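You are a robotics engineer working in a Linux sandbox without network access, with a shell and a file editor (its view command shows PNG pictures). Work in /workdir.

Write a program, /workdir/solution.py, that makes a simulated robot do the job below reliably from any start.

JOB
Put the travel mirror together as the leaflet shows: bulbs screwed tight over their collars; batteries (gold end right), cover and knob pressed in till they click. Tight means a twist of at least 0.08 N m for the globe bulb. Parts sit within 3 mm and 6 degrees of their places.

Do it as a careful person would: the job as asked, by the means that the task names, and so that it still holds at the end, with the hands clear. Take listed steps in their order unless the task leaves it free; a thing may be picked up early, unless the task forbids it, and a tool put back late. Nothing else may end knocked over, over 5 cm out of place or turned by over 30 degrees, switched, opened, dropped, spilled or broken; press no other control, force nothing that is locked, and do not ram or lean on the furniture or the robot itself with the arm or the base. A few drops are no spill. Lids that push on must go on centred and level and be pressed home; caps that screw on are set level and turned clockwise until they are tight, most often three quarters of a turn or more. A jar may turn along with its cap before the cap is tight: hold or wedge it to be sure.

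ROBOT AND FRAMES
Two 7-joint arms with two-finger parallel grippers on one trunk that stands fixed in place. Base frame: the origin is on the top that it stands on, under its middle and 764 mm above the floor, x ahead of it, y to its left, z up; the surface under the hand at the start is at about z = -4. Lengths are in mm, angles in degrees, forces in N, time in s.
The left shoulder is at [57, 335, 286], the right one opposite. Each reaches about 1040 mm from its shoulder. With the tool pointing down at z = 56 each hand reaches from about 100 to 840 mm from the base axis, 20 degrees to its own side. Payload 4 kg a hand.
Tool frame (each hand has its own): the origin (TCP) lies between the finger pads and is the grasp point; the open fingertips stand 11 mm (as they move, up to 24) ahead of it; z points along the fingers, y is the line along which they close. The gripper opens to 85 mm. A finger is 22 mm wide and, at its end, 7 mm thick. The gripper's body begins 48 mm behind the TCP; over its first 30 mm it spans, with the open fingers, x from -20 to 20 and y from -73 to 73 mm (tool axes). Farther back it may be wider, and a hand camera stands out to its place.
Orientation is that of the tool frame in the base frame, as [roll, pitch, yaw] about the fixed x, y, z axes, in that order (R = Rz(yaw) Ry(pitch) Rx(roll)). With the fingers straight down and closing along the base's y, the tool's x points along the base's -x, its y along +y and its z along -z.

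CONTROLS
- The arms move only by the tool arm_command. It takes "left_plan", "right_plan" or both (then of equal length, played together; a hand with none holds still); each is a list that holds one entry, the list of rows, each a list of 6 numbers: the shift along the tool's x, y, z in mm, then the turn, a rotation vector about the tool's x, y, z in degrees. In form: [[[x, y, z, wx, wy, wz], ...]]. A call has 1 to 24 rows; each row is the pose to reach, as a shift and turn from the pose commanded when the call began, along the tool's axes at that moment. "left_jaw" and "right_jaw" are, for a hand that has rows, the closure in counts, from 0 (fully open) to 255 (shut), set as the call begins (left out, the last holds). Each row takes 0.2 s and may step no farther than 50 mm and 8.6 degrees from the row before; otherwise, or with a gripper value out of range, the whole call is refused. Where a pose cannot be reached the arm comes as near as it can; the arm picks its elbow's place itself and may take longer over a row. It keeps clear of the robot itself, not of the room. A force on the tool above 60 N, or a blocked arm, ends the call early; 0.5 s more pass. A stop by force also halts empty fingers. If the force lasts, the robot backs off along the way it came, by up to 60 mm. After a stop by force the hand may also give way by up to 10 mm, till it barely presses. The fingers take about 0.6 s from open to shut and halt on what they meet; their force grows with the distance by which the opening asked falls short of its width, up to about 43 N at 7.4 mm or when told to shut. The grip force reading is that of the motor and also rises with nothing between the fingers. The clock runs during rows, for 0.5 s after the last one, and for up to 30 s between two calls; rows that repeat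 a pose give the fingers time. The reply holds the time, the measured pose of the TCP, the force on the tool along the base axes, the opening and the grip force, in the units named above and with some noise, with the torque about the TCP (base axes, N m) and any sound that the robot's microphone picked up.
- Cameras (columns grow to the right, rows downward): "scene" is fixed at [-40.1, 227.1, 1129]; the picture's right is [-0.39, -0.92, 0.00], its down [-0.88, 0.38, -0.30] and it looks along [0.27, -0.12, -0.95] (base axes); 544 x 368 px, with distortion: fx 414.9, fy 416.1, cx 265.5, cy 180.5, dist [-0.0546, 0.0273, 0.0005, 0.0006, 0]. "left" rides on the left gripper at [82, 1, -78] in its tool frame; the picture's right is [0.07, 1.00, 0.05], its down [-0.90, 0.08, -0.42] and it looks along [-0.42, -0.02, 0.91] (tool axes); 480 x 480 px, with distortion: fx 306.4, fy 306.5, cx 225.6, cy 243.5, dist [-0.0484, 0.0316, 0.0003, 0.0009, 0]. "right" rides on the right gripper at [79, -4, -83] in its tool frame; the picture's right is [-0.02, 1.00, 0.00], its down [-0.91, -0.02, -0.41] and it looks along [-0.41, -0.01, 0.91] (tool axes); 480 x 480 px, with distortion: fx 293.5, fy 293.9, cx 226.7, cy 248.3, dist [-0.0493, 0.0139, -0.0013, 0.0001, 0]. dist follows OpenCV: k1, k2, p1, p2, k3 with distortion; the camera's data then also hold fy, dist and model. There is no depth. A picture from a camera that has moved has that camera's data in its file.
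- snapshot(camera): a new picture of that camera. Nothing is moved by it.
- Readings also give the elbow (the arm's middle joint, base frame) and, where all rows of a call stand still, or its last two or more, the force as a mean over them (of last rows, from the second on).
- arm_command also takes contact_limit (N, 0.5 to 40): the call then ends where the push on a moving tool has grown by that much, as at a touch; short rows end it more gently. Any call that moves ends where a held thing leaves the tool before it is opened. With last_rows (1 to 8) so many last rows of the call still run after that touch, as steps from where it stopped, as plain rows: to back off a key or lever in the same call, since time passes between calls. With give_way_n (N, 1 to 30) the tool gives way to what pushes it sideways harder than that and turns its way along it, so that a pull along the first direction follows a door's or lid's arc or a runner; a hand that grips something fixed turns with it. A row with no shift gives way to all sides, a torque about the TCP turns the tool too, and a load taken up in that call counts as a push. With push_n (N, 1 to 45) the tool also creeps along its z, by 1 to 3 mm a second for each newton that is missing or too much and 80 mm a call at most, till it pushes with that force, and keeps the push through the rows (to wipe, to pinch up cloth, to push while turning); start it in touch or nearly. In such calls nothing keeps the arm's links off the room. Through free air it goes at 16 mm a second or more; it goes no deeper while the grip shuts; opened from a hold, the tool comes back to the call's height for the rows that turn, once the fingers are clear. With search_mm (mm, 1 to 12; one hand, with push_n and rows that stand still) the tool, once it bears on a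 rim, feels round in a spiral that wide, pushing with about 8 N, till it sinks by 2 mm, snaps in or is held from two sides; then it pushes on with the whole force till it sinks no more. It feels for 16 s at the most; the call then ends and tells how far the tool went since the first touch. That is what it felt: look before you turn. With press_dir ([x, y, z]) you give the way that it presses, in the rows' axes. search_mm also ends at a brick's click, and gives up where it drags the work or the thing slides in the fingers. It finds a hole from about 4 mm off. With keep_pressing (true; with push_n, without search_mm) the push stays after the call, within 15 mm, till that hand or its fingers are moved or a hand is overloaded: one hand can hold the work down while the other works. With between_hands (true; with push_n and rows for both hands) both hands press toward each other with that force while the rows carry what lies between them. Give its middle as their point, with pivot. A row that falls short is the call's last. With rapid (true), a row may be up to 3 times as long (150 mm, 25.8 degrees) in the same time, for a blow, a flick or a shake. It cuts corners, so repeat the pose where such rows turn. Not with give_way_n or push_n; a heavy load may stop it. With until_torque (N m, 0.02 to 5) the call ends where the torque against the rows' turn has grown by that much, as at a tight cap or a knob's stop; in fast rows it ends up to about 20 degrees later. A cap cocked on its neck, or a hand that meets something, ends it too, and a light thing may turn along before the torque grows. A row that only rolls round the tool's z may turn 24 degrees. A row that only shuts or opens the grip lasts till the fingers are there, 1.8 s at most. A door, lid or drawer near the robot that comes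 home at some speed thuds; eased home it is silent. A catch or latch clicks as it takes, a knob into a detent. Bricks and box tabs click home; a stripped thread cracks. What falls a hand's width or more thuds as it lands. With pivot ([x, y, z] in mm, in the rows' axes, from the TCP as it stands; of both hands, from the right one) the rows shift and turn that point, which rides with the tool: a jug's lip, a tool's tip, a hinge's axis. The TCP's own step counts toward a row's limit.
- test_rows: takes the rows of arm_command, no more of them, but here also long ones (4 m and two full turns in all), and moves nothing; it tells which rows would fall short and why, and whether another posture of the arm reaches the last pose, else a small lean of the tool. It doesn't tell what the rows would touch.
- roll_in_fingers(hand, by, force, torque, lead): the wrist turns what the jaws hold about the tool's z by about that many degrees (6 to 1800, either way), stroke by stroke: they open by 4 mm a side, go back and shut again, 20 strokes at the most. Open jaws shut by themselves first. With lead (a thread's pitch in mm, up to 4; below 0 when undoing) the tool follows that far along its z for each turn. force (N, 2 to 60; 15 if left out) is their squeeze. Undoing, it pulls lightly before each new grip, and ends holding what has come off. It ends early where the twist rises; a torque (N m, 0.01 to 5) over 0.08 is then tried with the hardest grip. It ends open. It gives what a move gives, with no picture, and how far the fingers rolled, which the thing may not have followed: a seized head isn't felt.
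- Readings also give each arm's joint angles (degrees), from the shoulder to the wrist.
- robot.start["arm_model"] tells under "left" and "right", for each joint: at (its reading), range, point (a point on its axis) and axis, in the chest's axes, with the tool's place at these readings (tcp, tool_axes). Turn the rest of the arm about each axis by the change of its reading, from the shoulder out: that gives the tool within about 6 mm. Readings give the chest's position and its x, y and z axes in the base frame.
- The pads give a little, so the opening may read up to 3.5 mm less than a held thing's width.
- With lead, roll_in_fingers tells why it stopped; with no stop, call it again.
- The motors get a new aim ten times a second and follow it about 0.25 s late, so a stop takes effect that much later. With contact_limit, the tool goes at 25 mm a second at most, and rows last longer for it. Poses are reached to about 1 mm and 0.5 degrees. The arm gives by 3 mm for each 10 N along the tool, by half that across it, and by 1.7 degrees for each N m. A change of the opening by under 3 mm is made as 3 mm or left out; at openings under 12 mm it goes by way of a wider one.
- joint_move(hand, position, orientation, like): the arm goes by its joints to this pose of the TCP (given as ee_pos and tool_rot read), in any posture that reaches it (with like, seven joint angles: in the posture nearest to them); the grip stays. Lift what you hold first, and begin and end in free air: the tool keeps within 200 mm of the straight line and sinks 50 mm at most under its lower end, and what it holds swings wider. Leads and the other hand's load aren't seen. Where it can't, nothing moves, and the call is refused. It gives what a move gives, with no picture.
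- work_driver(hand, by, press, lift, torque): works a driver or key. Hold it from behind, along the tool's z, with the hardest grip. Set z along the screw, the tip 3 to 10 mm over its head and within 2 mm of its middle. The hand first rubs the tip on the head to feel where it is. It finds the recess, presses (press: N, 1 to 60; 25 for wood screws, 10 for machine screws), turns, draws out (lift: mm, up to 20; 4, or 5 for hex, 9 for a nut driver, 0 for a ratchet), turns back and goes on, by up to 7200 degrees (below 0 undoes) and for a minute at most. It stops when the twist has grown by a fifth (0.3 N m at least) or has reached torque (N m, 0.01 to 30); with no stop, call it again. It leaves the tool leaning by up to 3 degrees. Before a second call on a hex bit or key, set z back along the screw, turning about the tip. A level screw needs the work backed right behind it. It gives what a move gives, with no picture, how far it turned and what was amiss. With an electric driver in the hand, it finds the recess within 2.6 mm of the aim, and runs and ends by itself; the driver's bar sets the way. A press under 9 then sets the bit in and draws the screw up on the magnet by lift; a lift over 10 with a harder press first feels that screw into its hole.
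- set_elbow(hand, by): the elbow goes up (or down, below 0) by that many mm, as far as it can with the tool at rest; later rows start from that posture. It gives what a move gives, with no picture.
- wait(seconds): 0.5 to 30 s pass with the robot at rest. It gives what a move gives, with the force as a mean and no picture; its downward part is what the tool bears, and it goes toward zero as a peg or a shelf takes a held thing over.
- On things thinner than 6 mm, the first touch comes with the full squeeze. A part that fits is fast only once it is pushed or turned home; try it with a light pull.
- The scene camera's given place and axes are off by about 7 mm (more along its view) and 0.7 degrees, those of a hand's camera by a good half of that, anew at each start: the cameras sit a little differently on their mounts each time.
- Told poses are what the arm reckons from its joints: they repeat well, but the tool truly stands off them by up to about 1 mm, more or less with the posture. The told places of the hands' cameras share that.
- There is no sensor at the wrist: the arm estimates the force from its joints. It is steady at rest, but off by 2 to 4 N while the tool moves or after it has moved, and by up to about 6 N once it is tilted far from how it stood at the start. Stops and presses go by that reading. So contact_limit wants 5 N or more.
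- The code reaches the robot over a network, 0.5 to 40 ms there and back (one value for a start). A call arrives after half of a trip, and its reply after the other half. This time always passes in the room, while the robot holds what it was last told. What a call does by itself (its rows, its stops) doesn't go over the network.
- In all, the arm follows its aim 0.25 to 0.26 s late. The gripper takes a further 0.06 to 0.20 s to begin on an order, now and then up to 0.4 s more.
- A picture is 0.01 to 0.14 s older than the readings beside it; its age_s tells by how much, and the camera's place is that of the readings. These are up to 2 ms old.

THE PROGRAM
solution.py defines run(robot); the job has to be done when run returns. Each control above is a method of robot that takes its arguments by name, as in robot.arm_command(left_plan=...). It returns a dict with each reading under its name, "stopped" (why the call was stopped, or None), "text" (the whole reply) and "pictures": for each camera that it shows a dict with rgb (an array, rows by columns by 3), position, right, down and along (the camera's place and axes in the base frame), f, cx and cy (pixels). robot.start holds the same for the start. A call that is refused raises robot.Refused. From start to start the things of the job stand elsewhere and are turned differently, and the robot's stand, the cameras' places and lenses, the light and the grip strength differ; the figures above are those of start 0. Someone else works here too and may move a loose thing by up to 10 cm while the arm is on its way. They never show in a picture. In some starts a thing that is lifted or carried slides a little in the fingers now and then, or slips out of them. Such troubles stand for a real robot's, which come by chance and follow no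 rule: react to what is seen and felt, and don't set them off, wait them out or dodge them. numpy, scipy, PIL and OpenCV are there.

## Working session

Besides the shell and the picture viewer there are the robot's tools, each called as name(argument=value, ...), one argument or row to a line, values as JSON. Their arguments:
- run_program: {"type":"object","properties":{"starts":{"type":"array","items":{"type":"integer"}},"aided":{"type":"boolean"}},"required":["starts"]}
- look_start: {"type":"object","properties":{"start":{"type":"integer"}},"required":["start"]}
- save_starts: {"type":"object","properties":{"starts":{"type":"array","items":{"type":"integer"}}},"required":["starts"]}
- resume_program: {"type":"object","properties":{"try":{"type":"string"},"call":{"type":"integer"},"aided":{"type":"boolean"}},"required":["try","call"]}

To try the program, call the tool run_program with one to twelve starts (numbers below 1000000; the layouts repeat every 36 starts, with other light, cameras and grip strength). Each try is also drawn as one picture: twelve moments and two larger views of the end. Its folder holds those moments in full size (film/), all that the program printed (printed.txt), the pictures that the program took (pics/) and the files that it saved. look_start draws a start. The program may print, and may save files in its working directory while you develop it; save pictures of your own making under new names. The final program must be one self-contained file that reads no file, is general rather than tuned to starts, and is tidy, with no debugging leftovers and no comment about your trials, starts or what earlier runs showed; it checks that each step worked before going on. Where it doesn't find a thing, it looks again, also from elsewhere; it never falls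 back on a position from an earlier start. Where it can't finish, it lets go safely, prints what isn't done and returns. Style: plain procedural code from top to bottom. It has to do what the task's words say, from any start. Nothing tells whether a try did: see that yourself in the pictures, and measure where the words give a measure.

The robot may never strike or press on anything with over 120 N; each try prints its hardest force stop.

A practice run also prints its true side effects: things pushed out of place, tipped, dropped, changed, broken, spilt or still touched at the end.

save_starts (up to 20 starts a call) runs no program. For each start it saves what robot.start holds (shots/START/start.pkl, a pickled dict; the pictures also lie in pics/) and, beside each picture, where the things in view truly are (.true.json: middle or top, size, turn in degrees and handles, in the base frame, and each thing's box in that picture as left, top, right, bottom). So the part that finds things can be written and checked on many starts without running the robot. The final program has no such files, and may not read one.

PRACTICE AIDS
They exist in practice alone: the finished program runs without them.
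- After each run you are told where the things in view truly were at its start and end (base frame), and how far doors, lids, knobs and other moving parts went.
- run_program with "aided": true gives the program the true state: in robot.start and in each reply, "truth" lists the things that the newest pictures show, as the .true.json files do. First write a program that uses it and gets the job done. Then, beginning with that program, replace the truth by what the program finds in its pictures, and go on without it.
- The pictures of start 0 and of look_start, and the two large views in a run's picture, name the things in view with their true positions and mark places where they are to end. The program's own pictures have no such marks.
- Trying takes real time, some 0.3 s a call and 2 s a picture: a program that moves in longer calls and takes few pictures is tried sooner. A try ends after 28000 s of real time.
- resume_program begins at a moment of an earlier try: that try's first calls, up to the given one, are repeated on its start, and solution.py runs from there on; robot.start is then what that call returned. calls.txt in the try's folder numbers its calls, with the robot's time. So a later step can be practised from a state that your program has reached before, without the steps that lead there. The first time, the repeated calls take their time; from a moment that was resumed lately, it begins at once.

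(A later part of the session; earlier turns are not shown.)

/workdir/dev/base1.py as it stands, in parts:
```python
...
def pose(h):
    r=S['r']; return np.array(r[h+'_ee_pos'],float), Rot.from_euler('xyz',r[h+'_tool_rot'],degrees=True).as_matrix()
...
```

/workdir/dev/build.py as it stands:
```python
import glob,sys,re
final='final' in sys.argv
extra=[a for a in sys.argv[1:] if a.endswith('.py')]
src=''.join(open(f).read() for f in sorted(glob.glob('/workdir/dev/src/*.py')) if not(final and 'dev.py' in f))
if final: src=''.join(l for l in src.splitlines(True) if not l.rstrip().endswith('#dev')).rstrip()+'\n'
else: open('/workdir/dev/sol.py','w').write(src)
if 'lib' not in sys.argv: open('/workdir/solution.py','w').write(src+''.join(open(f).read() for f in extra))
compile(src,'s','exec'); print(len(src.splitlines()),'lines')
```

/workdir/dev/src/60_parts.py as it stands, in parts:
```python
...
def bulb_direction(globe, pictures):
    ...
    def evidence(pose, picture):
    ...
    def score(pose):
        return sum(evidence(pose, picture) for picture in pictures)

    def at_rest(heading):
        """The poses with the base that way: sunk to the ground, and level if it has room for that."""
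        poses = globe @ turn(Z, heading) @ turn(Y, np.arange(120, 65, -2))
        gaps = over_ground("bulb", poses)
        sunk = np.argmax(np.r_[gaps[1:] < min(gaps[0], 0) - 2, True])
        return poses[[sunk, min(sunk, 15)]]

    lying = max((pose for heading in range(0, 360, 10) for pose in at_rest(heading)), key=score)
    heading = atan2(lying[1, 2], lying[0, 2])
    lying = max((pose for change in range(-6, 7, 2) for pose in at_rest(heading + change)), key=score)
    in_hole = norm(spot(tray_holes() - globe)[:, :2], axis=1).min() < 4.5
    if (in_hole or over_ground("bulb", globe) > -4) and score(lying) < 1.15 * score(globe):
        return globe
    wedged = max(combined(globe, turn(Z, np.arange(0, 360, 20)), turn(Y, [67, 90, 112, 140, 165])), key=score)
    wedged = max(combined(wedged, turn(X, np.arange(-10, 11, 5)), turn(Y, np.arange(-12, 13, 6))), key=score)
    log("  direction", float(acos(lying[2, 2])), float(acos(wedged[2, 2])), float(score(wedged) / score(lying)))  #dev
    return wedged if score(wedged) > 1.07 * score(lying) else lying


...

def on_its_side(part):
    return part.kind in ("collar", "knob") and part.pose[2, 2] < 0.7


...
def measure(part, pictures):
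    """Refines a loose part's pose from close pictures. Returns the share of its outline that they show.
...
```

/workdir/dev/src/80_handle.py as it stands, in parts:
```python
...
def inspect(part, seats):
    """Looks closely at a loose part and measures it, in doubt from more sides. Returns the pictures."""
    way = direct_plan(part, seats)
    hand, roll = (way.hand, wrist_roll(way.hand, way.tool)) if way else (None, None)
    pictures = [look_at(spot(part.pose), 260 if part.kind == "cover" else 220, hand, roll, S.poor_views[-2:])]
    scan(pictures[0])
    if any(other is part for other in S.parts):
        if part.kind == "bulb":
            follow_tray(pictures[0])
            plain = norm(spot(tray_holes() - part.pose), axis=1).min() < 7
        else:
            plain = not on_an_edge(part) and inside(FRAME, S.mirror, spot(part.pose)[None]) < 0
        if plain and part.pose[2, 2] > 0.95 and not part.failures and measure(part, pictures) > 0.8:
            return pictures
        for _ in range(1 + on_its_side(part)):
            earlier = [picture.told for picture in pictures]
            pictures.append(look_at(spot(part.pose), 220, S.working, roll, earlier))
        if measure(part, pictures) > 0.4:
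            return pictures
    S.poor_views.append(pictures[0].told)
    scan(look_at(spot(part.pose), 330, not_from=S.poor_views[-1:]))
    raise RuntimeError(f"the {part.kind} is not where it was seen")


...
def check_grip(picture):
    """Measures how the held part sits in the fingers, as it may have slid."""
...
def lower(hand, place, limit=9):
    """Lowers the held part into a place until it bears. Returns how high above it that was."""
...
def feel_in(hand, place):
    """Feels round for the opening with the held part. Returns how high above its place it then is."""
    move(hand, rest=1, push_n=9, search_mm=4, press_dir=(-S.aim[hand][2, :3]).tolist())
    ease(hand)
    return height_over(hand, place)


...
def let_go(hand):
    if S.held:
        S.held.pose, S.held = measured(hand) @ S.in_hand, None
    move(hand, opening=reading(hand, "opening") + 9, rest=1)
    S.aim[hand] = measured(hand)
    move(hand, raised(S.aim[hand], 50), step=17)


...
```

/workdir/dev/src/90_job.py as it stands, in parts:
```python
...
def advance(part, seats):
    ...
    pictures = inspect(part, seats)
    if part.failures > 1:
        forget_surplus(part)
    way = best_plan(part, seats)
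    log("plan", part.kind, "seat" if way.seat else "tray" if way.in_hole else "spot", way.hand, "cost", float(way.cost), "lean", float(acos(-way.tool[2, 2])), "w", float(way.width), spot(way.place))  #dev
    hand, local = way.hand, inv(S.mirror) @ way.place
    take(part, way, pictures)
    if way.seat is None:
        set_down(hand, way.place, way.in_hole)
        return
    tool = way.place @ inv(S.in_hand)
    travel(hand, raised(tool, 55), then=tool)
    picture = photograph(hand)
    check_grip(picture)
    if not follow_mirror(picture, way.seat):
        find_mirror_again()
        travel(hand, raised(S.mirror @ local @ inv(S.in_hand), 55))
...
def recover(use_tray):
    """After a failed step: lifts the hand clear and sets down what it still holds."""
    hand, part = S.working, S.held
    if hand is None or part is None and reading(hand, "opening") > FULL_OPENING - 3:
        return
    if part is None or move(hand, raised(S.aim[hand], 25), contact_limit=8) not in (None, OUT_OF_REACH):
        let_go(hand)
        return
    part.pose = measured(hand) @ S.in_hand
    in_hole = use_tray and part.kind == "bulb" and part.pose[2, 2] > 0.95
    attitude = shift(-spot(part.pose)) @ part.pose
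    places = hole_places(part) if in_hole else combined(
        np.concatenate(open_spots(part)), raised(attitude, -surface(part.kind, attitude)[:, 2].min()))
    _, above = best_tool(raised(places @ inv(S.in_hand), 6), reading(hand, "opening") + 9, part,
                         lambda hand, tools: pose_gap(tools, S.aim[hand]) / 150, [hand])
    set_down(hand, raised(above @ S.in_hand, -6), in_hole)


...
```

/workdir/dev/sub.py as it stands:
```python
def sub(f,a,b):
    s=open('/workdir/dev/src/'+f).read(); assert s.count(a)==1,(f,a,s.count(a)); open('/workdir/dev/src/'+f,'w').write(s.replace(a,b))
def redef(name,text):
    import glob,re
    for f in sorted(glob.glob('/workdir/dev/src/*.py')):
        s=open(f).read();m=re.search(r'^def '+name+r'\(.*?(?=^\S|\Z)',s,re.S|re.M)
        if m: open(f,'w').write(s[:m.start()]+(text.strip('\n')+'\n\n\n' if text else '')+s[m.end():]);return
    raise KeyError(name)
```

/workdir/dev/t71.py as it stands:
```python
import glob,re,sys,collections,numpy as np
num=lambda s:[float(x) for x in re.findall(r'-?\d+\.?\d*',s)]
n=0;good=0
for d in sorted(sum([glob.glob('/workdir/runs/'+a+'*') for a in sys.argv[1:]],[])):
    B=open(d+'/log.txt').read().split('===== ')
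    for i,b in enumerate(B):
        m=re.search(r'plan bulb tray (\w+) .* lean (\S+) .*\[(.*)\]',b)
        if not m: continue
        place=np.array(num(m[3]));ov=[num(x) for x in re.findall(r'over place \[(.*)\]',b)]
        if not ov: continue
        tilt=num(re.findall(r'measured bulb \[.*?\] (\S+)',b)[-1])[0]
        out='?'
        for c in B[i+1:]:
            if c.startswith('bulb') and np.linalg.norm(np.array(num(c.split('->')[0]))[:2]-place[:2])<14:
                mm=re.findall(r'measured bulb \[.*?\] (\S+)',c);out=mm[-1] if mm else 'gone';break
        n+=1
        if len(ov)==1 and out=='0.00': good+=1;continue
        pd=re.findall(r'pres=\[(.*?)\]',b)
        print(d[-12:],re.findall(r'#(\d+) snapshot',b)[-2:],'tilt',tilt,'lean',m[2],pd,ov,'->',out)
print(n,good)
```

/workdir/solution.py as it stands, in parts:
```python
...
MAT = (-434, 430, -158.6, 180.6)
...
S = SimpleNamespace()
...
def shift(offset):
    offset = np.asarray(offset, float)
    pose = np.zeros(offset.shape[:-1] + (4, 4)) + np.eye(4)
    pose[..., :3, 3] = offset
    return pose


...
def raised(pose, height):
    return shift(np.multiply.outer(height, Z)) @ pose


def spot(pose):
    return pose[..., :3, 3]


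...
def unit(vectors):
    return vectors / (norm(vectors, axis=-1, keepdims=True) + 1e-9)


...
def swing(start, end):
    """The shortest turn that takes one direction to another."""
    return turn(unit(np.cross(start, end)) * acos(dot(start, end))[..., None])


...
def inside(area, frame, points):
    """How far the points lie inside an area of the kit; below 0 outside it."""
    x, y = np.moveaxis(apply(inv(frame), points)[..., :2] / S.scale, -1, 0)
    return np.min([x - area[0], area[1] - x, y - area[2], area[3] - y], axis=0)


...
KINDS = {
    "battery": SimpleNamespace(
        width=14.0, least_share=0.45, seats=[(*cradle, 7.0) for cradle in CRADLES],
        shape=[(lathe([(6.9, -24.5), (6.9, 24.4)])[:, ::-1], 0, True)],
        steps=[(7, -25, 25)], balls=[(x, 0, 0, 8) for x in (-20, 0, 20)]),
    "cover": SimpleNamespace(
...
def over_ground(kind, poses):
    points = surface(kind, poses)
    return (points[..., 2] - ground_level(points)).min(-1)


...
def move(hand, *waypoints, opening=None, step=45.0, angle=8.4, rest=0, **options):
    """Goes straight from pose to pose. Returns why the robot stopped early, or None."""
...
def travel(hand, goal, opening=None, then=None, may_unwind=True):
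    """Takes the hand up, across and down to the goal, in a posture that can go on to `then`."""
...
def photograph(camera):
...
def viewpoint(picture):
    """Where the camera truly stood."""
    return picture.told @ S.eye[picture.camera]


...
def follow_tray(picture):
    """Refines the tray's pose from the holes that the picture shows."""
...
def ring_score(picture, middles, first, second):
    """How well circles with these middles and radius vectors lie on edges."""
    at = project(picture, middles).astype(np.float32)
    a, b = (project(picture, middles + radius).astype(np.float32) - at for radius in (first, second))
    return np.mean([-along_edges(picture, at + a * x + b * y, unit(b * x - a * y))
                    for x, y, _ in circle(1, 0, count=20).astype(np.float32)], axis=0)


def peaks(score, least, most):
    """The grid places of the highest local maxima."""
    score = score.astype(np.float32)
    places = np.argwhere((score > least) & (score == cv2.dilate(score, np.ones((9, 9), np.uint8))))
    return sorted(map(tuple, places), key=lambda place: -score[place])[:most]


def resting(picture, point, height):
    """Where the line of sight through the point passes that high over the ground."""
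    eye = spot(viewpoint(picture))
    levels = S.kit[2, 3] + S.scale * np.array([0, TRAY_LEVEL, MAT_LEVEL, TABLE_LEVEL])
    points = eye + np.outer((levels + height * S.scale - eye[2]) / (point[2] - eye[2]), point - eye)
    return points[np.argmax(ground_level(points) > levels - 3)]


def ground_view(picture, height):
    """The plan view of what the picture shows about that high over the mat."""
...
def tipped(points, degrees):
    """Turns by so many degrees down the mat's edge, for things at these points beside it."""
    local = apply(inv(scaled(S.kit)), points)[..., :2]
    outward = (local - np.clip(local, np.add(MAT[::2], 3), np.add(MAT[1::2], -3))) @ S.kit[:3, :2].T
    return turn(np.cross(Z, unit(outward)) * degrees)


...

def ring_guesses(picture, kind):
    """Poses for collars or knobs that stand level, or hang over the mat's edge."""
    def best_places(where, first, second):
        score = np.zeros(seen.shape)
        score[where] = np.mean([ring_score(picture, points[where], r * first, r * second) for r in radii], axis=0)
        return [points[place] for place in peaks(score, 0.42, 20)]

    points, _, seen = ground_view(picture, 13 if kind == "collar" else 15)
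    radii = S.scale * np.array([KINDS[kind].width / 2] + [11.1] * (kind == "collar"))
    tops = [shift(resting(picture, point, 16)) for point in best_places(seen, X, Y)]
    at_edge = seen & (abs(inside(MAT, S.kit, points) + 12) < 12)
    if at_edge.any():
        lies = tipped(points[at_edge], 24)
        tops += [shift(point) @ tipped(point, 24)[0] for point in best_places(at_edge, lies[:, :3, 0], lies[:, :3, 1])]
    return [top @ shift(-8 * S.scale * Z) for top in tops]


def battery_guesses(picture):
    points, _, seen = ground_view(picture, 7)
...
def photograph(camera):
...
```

```bash
cd /workdir; cat dev/src/70_plan.py; python3 dev/t71.py 029 | tail -40
```

```text
# ---------------------------------------------------------------- choosing grips

def holds(part):
    """Ways to hold the part: (frames with y across the grip, width, depth past the middle, pitches, cost).

    From a cost of LOOSE_HOLD on, they only serve to move it to a better spot.
    """
    kind, centre, axis = part.kind, shift(spot(part.pose)), part.pose[:3, 2]
    width, depth = S.scale * KINDS[kind].width, S.scale * KINDS[kind].seats[0][2] - 2.7
    heading = centre @ turn(Z, atan2(axis[1], axis[0]))
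    slight, steep = [0, 6, 12, 20, 30, 40], [0, 15, 30, 42, 52, 60]
    aside = shift(np.outer([0, -5, 5], X))
    if kind == "battery":
        by_ends = combined(part.pose, turn(Z, [90, 270]), aside)
        return [(part.pose @ turn(Z, [0, 180]), width, depth, slight, 0),
                (part.pose @ turn(Z, [-18, 18, 162, 198]), width + 2.5, depth, slight, LOOSE_HOLD),
                (by_ends, 49.5 * S.scale, depth, [0, 12], LOOSE_HOLD)]
    if kind == "cover":  # off its middle, so that the camera sees one end
        return [(part.pose @ turn(Z, [0, 180]) @ shift(X * offset), width, depth, slight, cost)
                for offset, cost in ((35, 0), (70, 2), (0, 3), (-35, 4), (-70, 6))]
    if kind != "bulb" and abs(axis[2]) > 0.7:
        frames = centre @ swing(Z, axis * np.sign(axis[2])) @ turn(Z, np.arange(0, 360, 15))
        return [(frames, width, depth, slight, 0), (frames, width, -2.5, [0], 6)]
    if kind != "bulb":
        return [(heading @ turn(Z, [0, 180]), width, width / 2 - 3, steep, 0),
                (heading @ turn(Z, [90, 270]), 16.3 * S.scale, 0, [0, 12], LOOSE_HOLD)]
    skews = np.arange(0, 360, 18)
    frames = heading @ turn(Z, skews)
    to_base = -frames[:, :3, 1] @ axis
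    by_globe = abs(to_base) < 0.35
    found = [(frames[by_globe], width, width / 2 - 3, slight if axis[2] > 0.9 else steep, 0),
             (frames[by_globe], width, 3, [0, 12], 4)]
    for frame, share in zip(frames[~by_globe], to_base[~by_globe]):  # one pad on the neck's rim
        more = S.scale * max(22 * abs(share) + 12.5 * np.sqrt(1 - min(share ** 2, 1)) - 20, 0)
        found.append(((frame @ shift(Y * np.sign(share) * more / 2))[None], width + more, 3, [0], LOOSE_HOLD))
    if abs(axis[2]) < 0.5:
        tip = -35.5 * S.scale * axis
        depth = min(5, width / 2 - 2.5 + tip[2])
        found.append((shift(tip) @ frames[skews % 180 == 0], 11.6 * S.scale, depth, [0, 12], LOOSE_HOLD + 4))
        for frame, share in zip(frames, to_base):
            if abs(share) > 0.85:  # from end to end
                middle = (tip - np.sign(share) * width / 2 * frame[:3, 1]) * [0.5, 0.5, tip[2] < 0]
                length = width / 2 + abs(share) * norm(tip)
                found.append((shift(middle) @ frame @ aside, length, depth, [0], LOOSE_HOLD + 2))
    return found


def grips(part, firm):
    """For each hand and way to hold the part: (hand, tool poses, width, their costs)."""
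    found = []
    for frames, width, depth, pitches, cost in holds(part):
        for pitch in sorted({*pitches, *-np.array(pitches)}) if cost < LOOSE_HOLD or not firm else ():
            past_middle = min(10, (depth - 11 * abs(np.sin(np.radians(pitch)))) / np.cos(np.radians(pitch)))
            tools = frames @ turn(Y, pitch) @ DOWN @ shift(Z * (past_middle - fingertip(width)))
            costs = cost + 3 * np.maximum(-tools[:, 2, 0], 0)
            for failed in part.grips:
                costs += 5 * (abs(tools[:, :3, 1] @ failed[:3, 1]) > 0.93) + 5 * (pose_gap(tools, failed) < 25)
            if part.kind == "bulb":
                fingers = apply(tools, np.r_[finger_points(width + 10, -1), finger_points(width + 10, 1)])
                costs[distance(fingers, part_obstacles(part)).min(1) < 1] = np.inf
            for hand in HANDS:
                effort = costs + pose_cost(hand, tools, width + 10, part)
                effort += abs(wrist_roll(hand, tools)) / 200 + 4 * (hand != S.working)
                usable = np.isfinite(effort)
                if usable.any():
                    cramped = np.isinf(pose_cost(hand, raised(tools[usable], 70), width + 22, part))
                    found.append((hand, tools[usable], width, effort[usable] + 8 * cramped))
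    return sorted(found, key=lambda grip: grip[3].min())


def plan(part, choices, places, most_lean, liking=None):
    """The best of these grips for setting the part at one of these poses, or None."""
    best = None
    for hand, tools, width, costs in choices:
        ends = places[None] @ (inv(part.pose) @ tools)[:, None]
        leans = acos(-ends[..., 2, 2])
        costs = np.where(leans.min(1) > most_lean, np.inf, costs)
        for i in np.argsort(costs)[:5]:
            if costs[i] >= (best.cost if best else np.inf):
                break
            usable = leans[i] <= most_lean
            totals = costs[i] + pose_cost(hand, ends[i, usable], width + 8, part)
            totals += 5 * leans[i, usable] / most_lean
            totals += abs(wrist_roll(hand, ends[i, usable]) - wrist_roll(hand, tools[i])) / 200
            totals += liking(hand, ends[i, usable]) if liking else 0
            if totals.min() < (best.cost if best else np.inf):
                best = SimpleNamespace(cost=totals.min(), hand=hand, tool=tools[i], width=width,
                                       place=places[usable][totals.argmin()], seat=None, in_hole=False)
    return best


def plan_to_seat(part, choices, seats):
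    spins = {"battery": [0], "cover": [0, 180]}.get(part.kind, np.arange(0, 360, 15))
    most_lean = 13 if part.kind in ("battery", "bulb") else 21

    def liking(hand, tools):
        if part.kind == "bulb":  # leave the wrist room to screw
            return OUTWARD[hand] * wrist_roll(hand, tools) / 80 + 2
        return norm(spot(tools @ S.mount[hand] - S.mirror)[:, :2], axis=1) / 100

    for seat in seats:
        way = plan(part, choices, on_mirror(*seat) @ turn(Z, spins), most_lean, liking)
        if way:
            way.seat = seat
            return way
    return None


def hole_places(part):
    """The poses of a bulb in those holes of the tray that are free and can be reached from above."""
    others = [thing for other in loose() if other is not part for thing in part_obstacles(other)]
    holes = tray_holes()
    spare = np.max([posture(hand, raised(holes, 12) @ DOWN).spare for hand in HANDS], axis=0)
    free = (distance(spot(holes), others) > 26) & (norm(spot(holes - part.pose), axis=1) > 5)
    return combined(holes[free & (spare > 15)], turn(Z, np.arange(0, 360, 20)))


def direct_plan(part, seats):
    """A way to set the part in a seat, or to stand a bulb in the tray, where it can be taken from above."""
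    choices = grips(part, True)
    way = plan_to_seat(part, choices, seats) if part.kind != "bulb" or part.pose[2, 2] > 0.9 else None
    if way is None and part.kind == "bulb" and len(hole_places(part)):
        way = plan(part, choices, hole_places(part), 66)
        if way:
            way.in_hole = True
    return way


def open_spots(part):
    """For a few spots on the ground with room for the part, the best first, the frames that it fits in."""
    grid = np.array([(x, y, 0) for x in range(-480, 481, 30) for y in range(-300, 181, 30)])
    spots = apply(scaled(S.kit), grid)
    spots[:, 2] = ground_level(spots)
    things = obstacles(part)
    rooms = [distance(spots + 8 * Z, things), S.unknown(spots + 20 * Z), S.unknown(spots + 150 * Z) - 30]
    room = np.min(rooms, 0).clip(0, 80)
    reach = [posture(hand, shift(spots + 20 * Z) @ DOWN).spare for hand in HANDS]
    on_mat, away = inside(MAT, S.kit, spots), norm(spots - spot(part.pose), axis=1)
    cost = -room - np.minimum(reach, 110).sum(0) / 4 + away / 20 - 20 * (on_mat > 0)
    usable = (room > 40) & (abs(on_mat) > 30) & (np.max(reach, 0) > 15)
    chosen = []
    for point in spots[usable][np.argsort(cost[usable])]:
        if len(chosen) < 10 and all(norm(point - spot(other[0])) > 80 for other in chosen):
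            frames = shift(point) @ turn(Z, atan2(S.kit[1, 0], S.kit[0, 0]) + np.arange(0, 360, 30))
            body = apply(scaled(set_on(frames, part.kind)), np.array(KINDS[part.kind].balls, float)[:, :3])
            frames = frames[(distance(body, things).min(1) > 25) & (np.ptp(ground_level(body), axis=1) < 1)]
            chosen += [frames] if len(frames) else []
    return chosen


def set_on(frames, kind, tilt=None):
    """The poses of a part that rests on the ground at these frames; without a tilt, as it lies best."""
    attitude = turn(Y, 67 * (kind == "bulb") if tilt is None else tilt)
    return frames @ raised(attitude, -surface(kind, attitude)[:, 2].min())


def plan_to_open_spot(part, seats):
    """A way to move an awkwardly placed part to an open spot, from which it can go on."""
    choices, pose = grips(part, False), part.pose
    rolls = turn(Z, 0 if part.kind in LONG else np.arange(0, 360, 30))

    def onward_cost(frame):
        part.pose = set_on(frame, part.kind)
        way, part.pose = direct_plan(part, seats), pose
        return way.cost if way else np.inf

    for tilt in {"bulb": (67, 90, 115, 140), "collar": (0, 90), "knob": (0, 90)}.get(part.kind, (0,)):
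        for frames in open_spots(part):
            if plan(part, choices, combined(set_on(frames, part.kind, tilt), rolls), 62):
                distinct = frames if part.kind in (*LONG, "bulb") else frames[:1]
                costs = np.array([onward_cost(frame) for frame in distinct])
                frames = frames[np.resize(costs, len(frames)) < costs.min() + 8]
                way = len(frames) and plan(part, choices, combined(set_on(frames, part.kind, tilt), rolls), 62)
                if way:
                    way.cost += costs.min() + 4
                    return way
    return None


def best_plan(part, seats):
    way = direct_plan(part, seats)
    ways = [way] if way and way.cost < 22 else list(filter(None, [way, plan_to_open_spot(part, seats)]))
    if not ways:
        raise RuntimeError(f"no way was found to take the {part.kind}")
    return min(ways, key=lambda way: way.cost)


def best_tool(tools, opening, skip, liking, hands=HANDS):
    """The hand and the one of these tool poses that suit best."""
    costs = {hand: pose_cost(hand, tools, opening, skip) + liking(hand, tools) + 5 * (hand != S.working)
             for hand in hands}
    hand = min(hands, key=lambda hand: costs[hand].min(initial=np.inf))
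    if not np.isfinite(costs[hand]).any():
        raise RuntimeError("no hand can get there")
    return hand, tools[costs[hand].argmin()]


029_start246 ['386', '393'] tilt 92.0 lean 30.00 ['-0.9, 0.0, 0.5'] [[-0.15, 0.17, 15.76], [-1.58, 3.45, 3.85]] -> 0.00
029_start255 ['564', '570'] tilt 66.0 lean 15.00 ['0.8, 0.0, 0.6'] [[-0.24, -0.94, 14.51], [1.25, -3.31, 2.33]] -> 0.00
029_start256 ['640', '647'] tilt 66.0 lean 15.00 ['0.8, -0.0, 0.6'] [[0.27, 0.85, 14.6], [-1.32, 3.03, 4.22]] -> gone
029_start256 ['670', '677'] tilt 66.0 lean 15.00 [] [[0.54, 0.02, 0.06]] -> 66.00
029_start256 ['687', '693'] tilt 66.0 lean 60.00 [] [[0.71, -0.67, -1.12]] -> 78.00
029_start256 ['710', '716'] tilt 78.0 lean 30.00 ['0.7, 0.0, 0.7'] [[-0.03, -0.63, 12.26], [0.16, -2.42, 1.22]] -> 61.10
029_start256 ['734', '740'] tilt 61.1 lean 52.00 [] [[0.4, -0.91, 0.45]] -> 66.00
029_start256 ['753', '759'] tilt 66.0 lean 15.00 ['0.8, -0.0, 0.6'] [[0.3, 0.17, 12.39], [0.21, -0.29, 1.36]] -> 61.10
029_start256 ['771', '777'] tilt 61.1 lean 52.00 [] [[-0.32, -0.66, -0.09]] -> 90.00
029_start256 ['792', '798'] tilt 90.0 lean 30.00 ['-0.9, -0.0, 0.5'] [[0.75, -0.23, 13.66], [0.79, -5.53, 1.9]] -> gone
029_start256 ['825', '831'] tilt 66.0 lean 30.00 [] [[0.07, 0.03, 0.62]] -> 61.10
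029_start256 ['841', '847'] tilt 61.1 lean 52.00 [] [[0.57, 0.04, 0.74]] -> 66.00
029_start256 ['857', '863'] tilt 66.0 lean 15.00 [] [[-0.25, -1.12, 1.14]] -> 61.10
029_start256 ['873', '879'] tilt 61.1 lean 60.00 [] [[0.25, 0.59, 0.16]] -> 79.08
029_start256 ['897', '904'] tilt 79.08 lean 15.00 ['-0.9, 0.0, 0.4'] [[1.03, -0.76, 11.3], [-0.74, -1.7, 0.97]] -> 61.10
029_start256 ['922', '928'] tilt 61.1 lean 42.00 [] [[0.14, 0.78, -0.32]] -> 66.00
029_start256 ['938', '944'] tilt 66.0 lean 15.00 ['0.8, -0.0, 0.6'] [[-0.44, -0.37, 12.41], [-1.62, -0.43, 2.44]] -> 61.10
029_start256 ['956', '962'] tilt 61.1 lean 60.00 [] [[-0.97, -0.06, 0.5]] -> 79.08
029_start256 ['979', '985'] tilt 79.08 lean 15.00 ['-0.9, -0.0, 0.4'] [[1.16, -0.58, 12.4], [0.2, -2.07, 0.74]] -> 61.10
029_start256 ['1002', '1008'] tilt 61.1 lean 52.00 [] [[-0.73, 0.72, 0.49]] -> 66.00
029_start256 ['1083', '1090'] tilt 66.0 lean 15.00 [] [[-0.19, 0.01, 0.25]] -> 66.00
029_start256 ['1101', '1107'] tilt 66.0 lean 52.00 [] [[-0.07, 1.08, -1.13]] -> 66.00
029_start256 ['1120', '1126'] tilt 66.0 lean 15.00 ['0.8, -0.0, 0.6'] [[0.43, -0.33, 14.46], [-0.4, -3.09, 2.27]] -> gone
72 49
```

```bash
cd /workdir/dev; cp -r src src_bak6; cat > /tmp/e.py <<'EOF'
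from sub import *
sub('80_handle.py','''        if plain and part.pose[2, 2] > 0.95 and not part.failures and measure(part, pictures) > 0.8:
            return pictures
''','''        plain = plain and not part.failures and is_upright(part)
        if plain and measure(part, pictures) > 0.8 and is_upright(part):
            return pictures
''')
sub('60_parts.py','''def on_its_side(part):''','''def is_upright(part):
    return part.pose[2, 2] > 0.95


def on_its_side(part):''')
sub('90_job.py','''part.kind == "bulb" and part.pose[2, 2] > 0.95''','''part.kind == "bulb" and is_upright(part)''')
sub('60_parts.py','''    if (in_hole or over_ground("bulb", globe) > -4) and score(lying) < 1.15 * score(globe):
        return globe
''','''    if (in_hole or over_ground("bulb", globe) > -4) and score(lying) < 1.15 * score(globe):
        return globe
    if in_hole and score(lying) < 1.05 * sum(map(bare_globe, pictures)):
        return globe
''')
sub('60_parts.py','''    def at_rest(heading):''','''    def bare_globe(picture):
        return evidence(globe @ swing(Z, unit(spot(viewpoint(picture) - globe))), picture)

    def at_rest(heading):''')
redef('set_down','''
def stand_in_hole(hand, place):
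    """Lowers the held bulb into a hole of the tray; where its tip lands on the rim, it tries to the sides."""
    aside = unit(np.cross(S.aim[hand][:3, 1], Z))
    for offset in (0, 6, -6, 12, -12):
        height = lower(hand, shift(offset * aside) @ place, 7)
        if height < 5 or height < 13 * S.scale and feel_in(hand, place) < 5:
            return
    raise RuntimeError("the bulb does not go into the tray's hole")


def set_down(hand, place, in_hole):
    """Carries the held part to a place on the ground or in the tray, and leaves it there."""
    tool = place @ inv(S.in_hand)
    travel(hand, raised(tool, 55), then=tool)
    picture, local = photograph(hand), inv(S.tray) @ place
    check_grip(picture)
    if in_hole:
        follow_tray(picture)
        stand_in_hole(hand, S.tray @ local)
    else:
        lower(hand, place, 7)
    let_go(hand)
''')
EOF
PYTHONPATH=. python3 /tmp/e.py; cd ..; grep -n "fitting the parts" -B3 -A3 dev/src/80_handle.py; python3 dev/build.py; awk 'length>112 && !/#dev/' solution.py; for b in 026 027 028; do python3 dev/t71.py $b | cut -c1-150 | tail -12; done
```

```text
137-    let_go(hand)
138-
139-
140:# ---------------------------------------------------------------- fitting the parts
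141-
142-def push_in(hand, place):
143-    """Pushes a held battery, cover or knob into its seat, as hard as the grip allows."""
2118 lines
        score[where] = np.mean([ring_score(picture, points[where], r * first, r * second) for r in radii], axis=0)
        tops += [shift(point) @ tipped(point, 24)[0] for point in best_places(at_edge, lies[:, :3, 0], lies[:, :3, 1])]
    name = {'battery': 'battery', 'cover': 'battery cover', 'knob': 'dimmer knob', 'collar': 'chrome collar', 'bulb': 'globe bulb'}[kind]
        if isinstance(v, list) and v and isinstance(v[0], SimpleNamespace) and hasattr(v[0], 'rgb'): return [light(x) for x in v]
        pickle.dump({k: light(v) for k, v in {**vars(S), **extra}.items() if k not in ('robot', 'unknown')}, open(f'st_{name}.pkl', 'wb'))
        state = {k: v for k, v in vars(S).items() if k not in ('robot', 'unknown', 'dark', 'pictures', 'overview')}
                h = kw.get('hand') or ('left' if 'left_plan' in kw else 'right' if 'right_plan' in kw else S.working or 'left')
                extra = [l[:170] for l in r['text'].split('\n') if not l.startswith(('t:', 'left_', 'right_', 'chest', 'stopped', 'truth')) and 'joints allow' not in l]
                opts = {k.replace(h + '_', ''): (len(v[0]) if k.endswith('plan') else np.round(v, 1).tolist()) for k, v in kw.items() if k not in ('hand',)}
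                log(f'#{DEV.calls} t{r["t"]:.0f}', name[:3], h[0], ','.join(f'{k[:4]}={v}' for k, v in opts.items()), 'p', r[h + '_ee_pos'], 'F', np.round(r[h + '_force']).astype(int),
                    'Tz', r[h + '_torque'][2], 'op', f'{r[h + "_opening"]:.1f}/{r[h + "_grip_force"]:.0f}', 'j', np.round(r[h + '_joint angles']).astype(int), (r['stopped'] or '')[:150], *extra)
        log('CRASH', ' | '.join(f'{f.name}:{f.lineno} {f.line}' for f in traceback.extract_tb(e.__traceback__)[1:]), repr(e))
026_start219 ['500', '506'] tilt 66.0 lean 30.00 ['0.6, 0.0, 0.8'] [[-0.7, -0.54, 14.23], [-1.73, -2.9, 1.79]] -> 0.00
026_start222 ['644', '651'] tilt 66.0 lean 15.00 [] [[0.97, 1.28, 1.88]] -> 66.00
026_start222 ['663', '669'] tilt 66.0 lean 42.00 [] [[0.18, 0.26, -0.56]] -> 66.00
53 50
027_start220 ['647', '654'] tilt 90.0 lean 30.00 ['0.9, -0.0, 0.5'] [[0.93, -0.49, 11.14], [0.39, 0.27, -0.89]] -> 0.00
027_start229 ['492', '499'] tilt 66.0 lean 52.00 ['0.2, -0.3, 0.9'] [[0.29, -0.54, 11.36], [1.05, -1.94, 1.0]] -> 0.00
027_start234 ['407', '413'] tilt 94.0 lean 42.00 ['-0.8, 0.0, 0.6'] [[-0.34, -0.26, 13.82], [-0.22, -3.21, 1.66]] -> 0.00
027_start237 ['657', '664'] tilt 66.0 lean 42.00 [] [[0.86, 0.54, 0.81]] -> 66.00
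027_start237 ['678', '684'] tilt 66.0 lean 52.00 [] [[-0.48, 0.5, -1.49]] -> 90.00
027_start237 ['694', '700'] tilt 90.0 lean 30.00 ['0.9, -0.0, 0.5'] [[0.17, 0.33, 13.65], [3.54, 7.41, 2.55]] -> 0.00
53 47
028_start243 ['369', '375'] tilt 66.0 lean 12.00 ['-0.8, -0.3, 0.6'] [[0.38, 0.47, 12.11], [-0.0, -0.45, 1.18]] -> 0.00
36 35
```

```bash
cd /workdir/dev; cat > /tmp/e.py <<'EOF'
from sub import *
sub('80_handle.py','''            return
    raise RuntimeError("the bulb does not go into the tray's hole")''','''            return
        move(hand, raised(S.aim[hand], 26 - height), step=12)
    raise RuntimeError("the bulb does not go into the tray's hole")''')
redef('ring_guesses','''
def ring_guesses(picture, kind):
    """Poses for collars or knobs that stand level, or hang over the mat's edge."""
    def best_places(where, first, second):
        score = np.zeros(seen.shape)
        score[where] = np.mean([ring_score(picture, points[where], r * first, r * second) for r in radii], 0)
        return [points[place] for place in peaks(score, 0.42, 20)]

    points, _, seen = ground_view(picture, 13 if kind == "collar" else 15)
    radii = S.scale * np.array([KINDS[kind].width / 2] + [11.1] * (kind == "collar"))
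    tops = [shift(resting(picture, point, 16)) for point in best_places(seen, X, Y)]
    at_edge = seen & (abs(inside(MAT, S.kit, points) + 12) < 12)
    if at_edge.any():
        lies = tipped(points[at_edge], 24)
        hanging = best_places(at_edge, lies[:, :3, 0], lies[:, :3, 1])
        tops += [shift(point) @ tipped(point, 24)[0] for point in hanging]
    return [top @ shift(-8 * S.scale * Z) for top in tops]
''')
EOF
PYTHONPATH=. python3 /tmp/e.py; cd ..; python3 dev/build.py final; awk 'length>112' solution.py; python3 dev/build.py
```

```text
2004 lines
2120 lines
```

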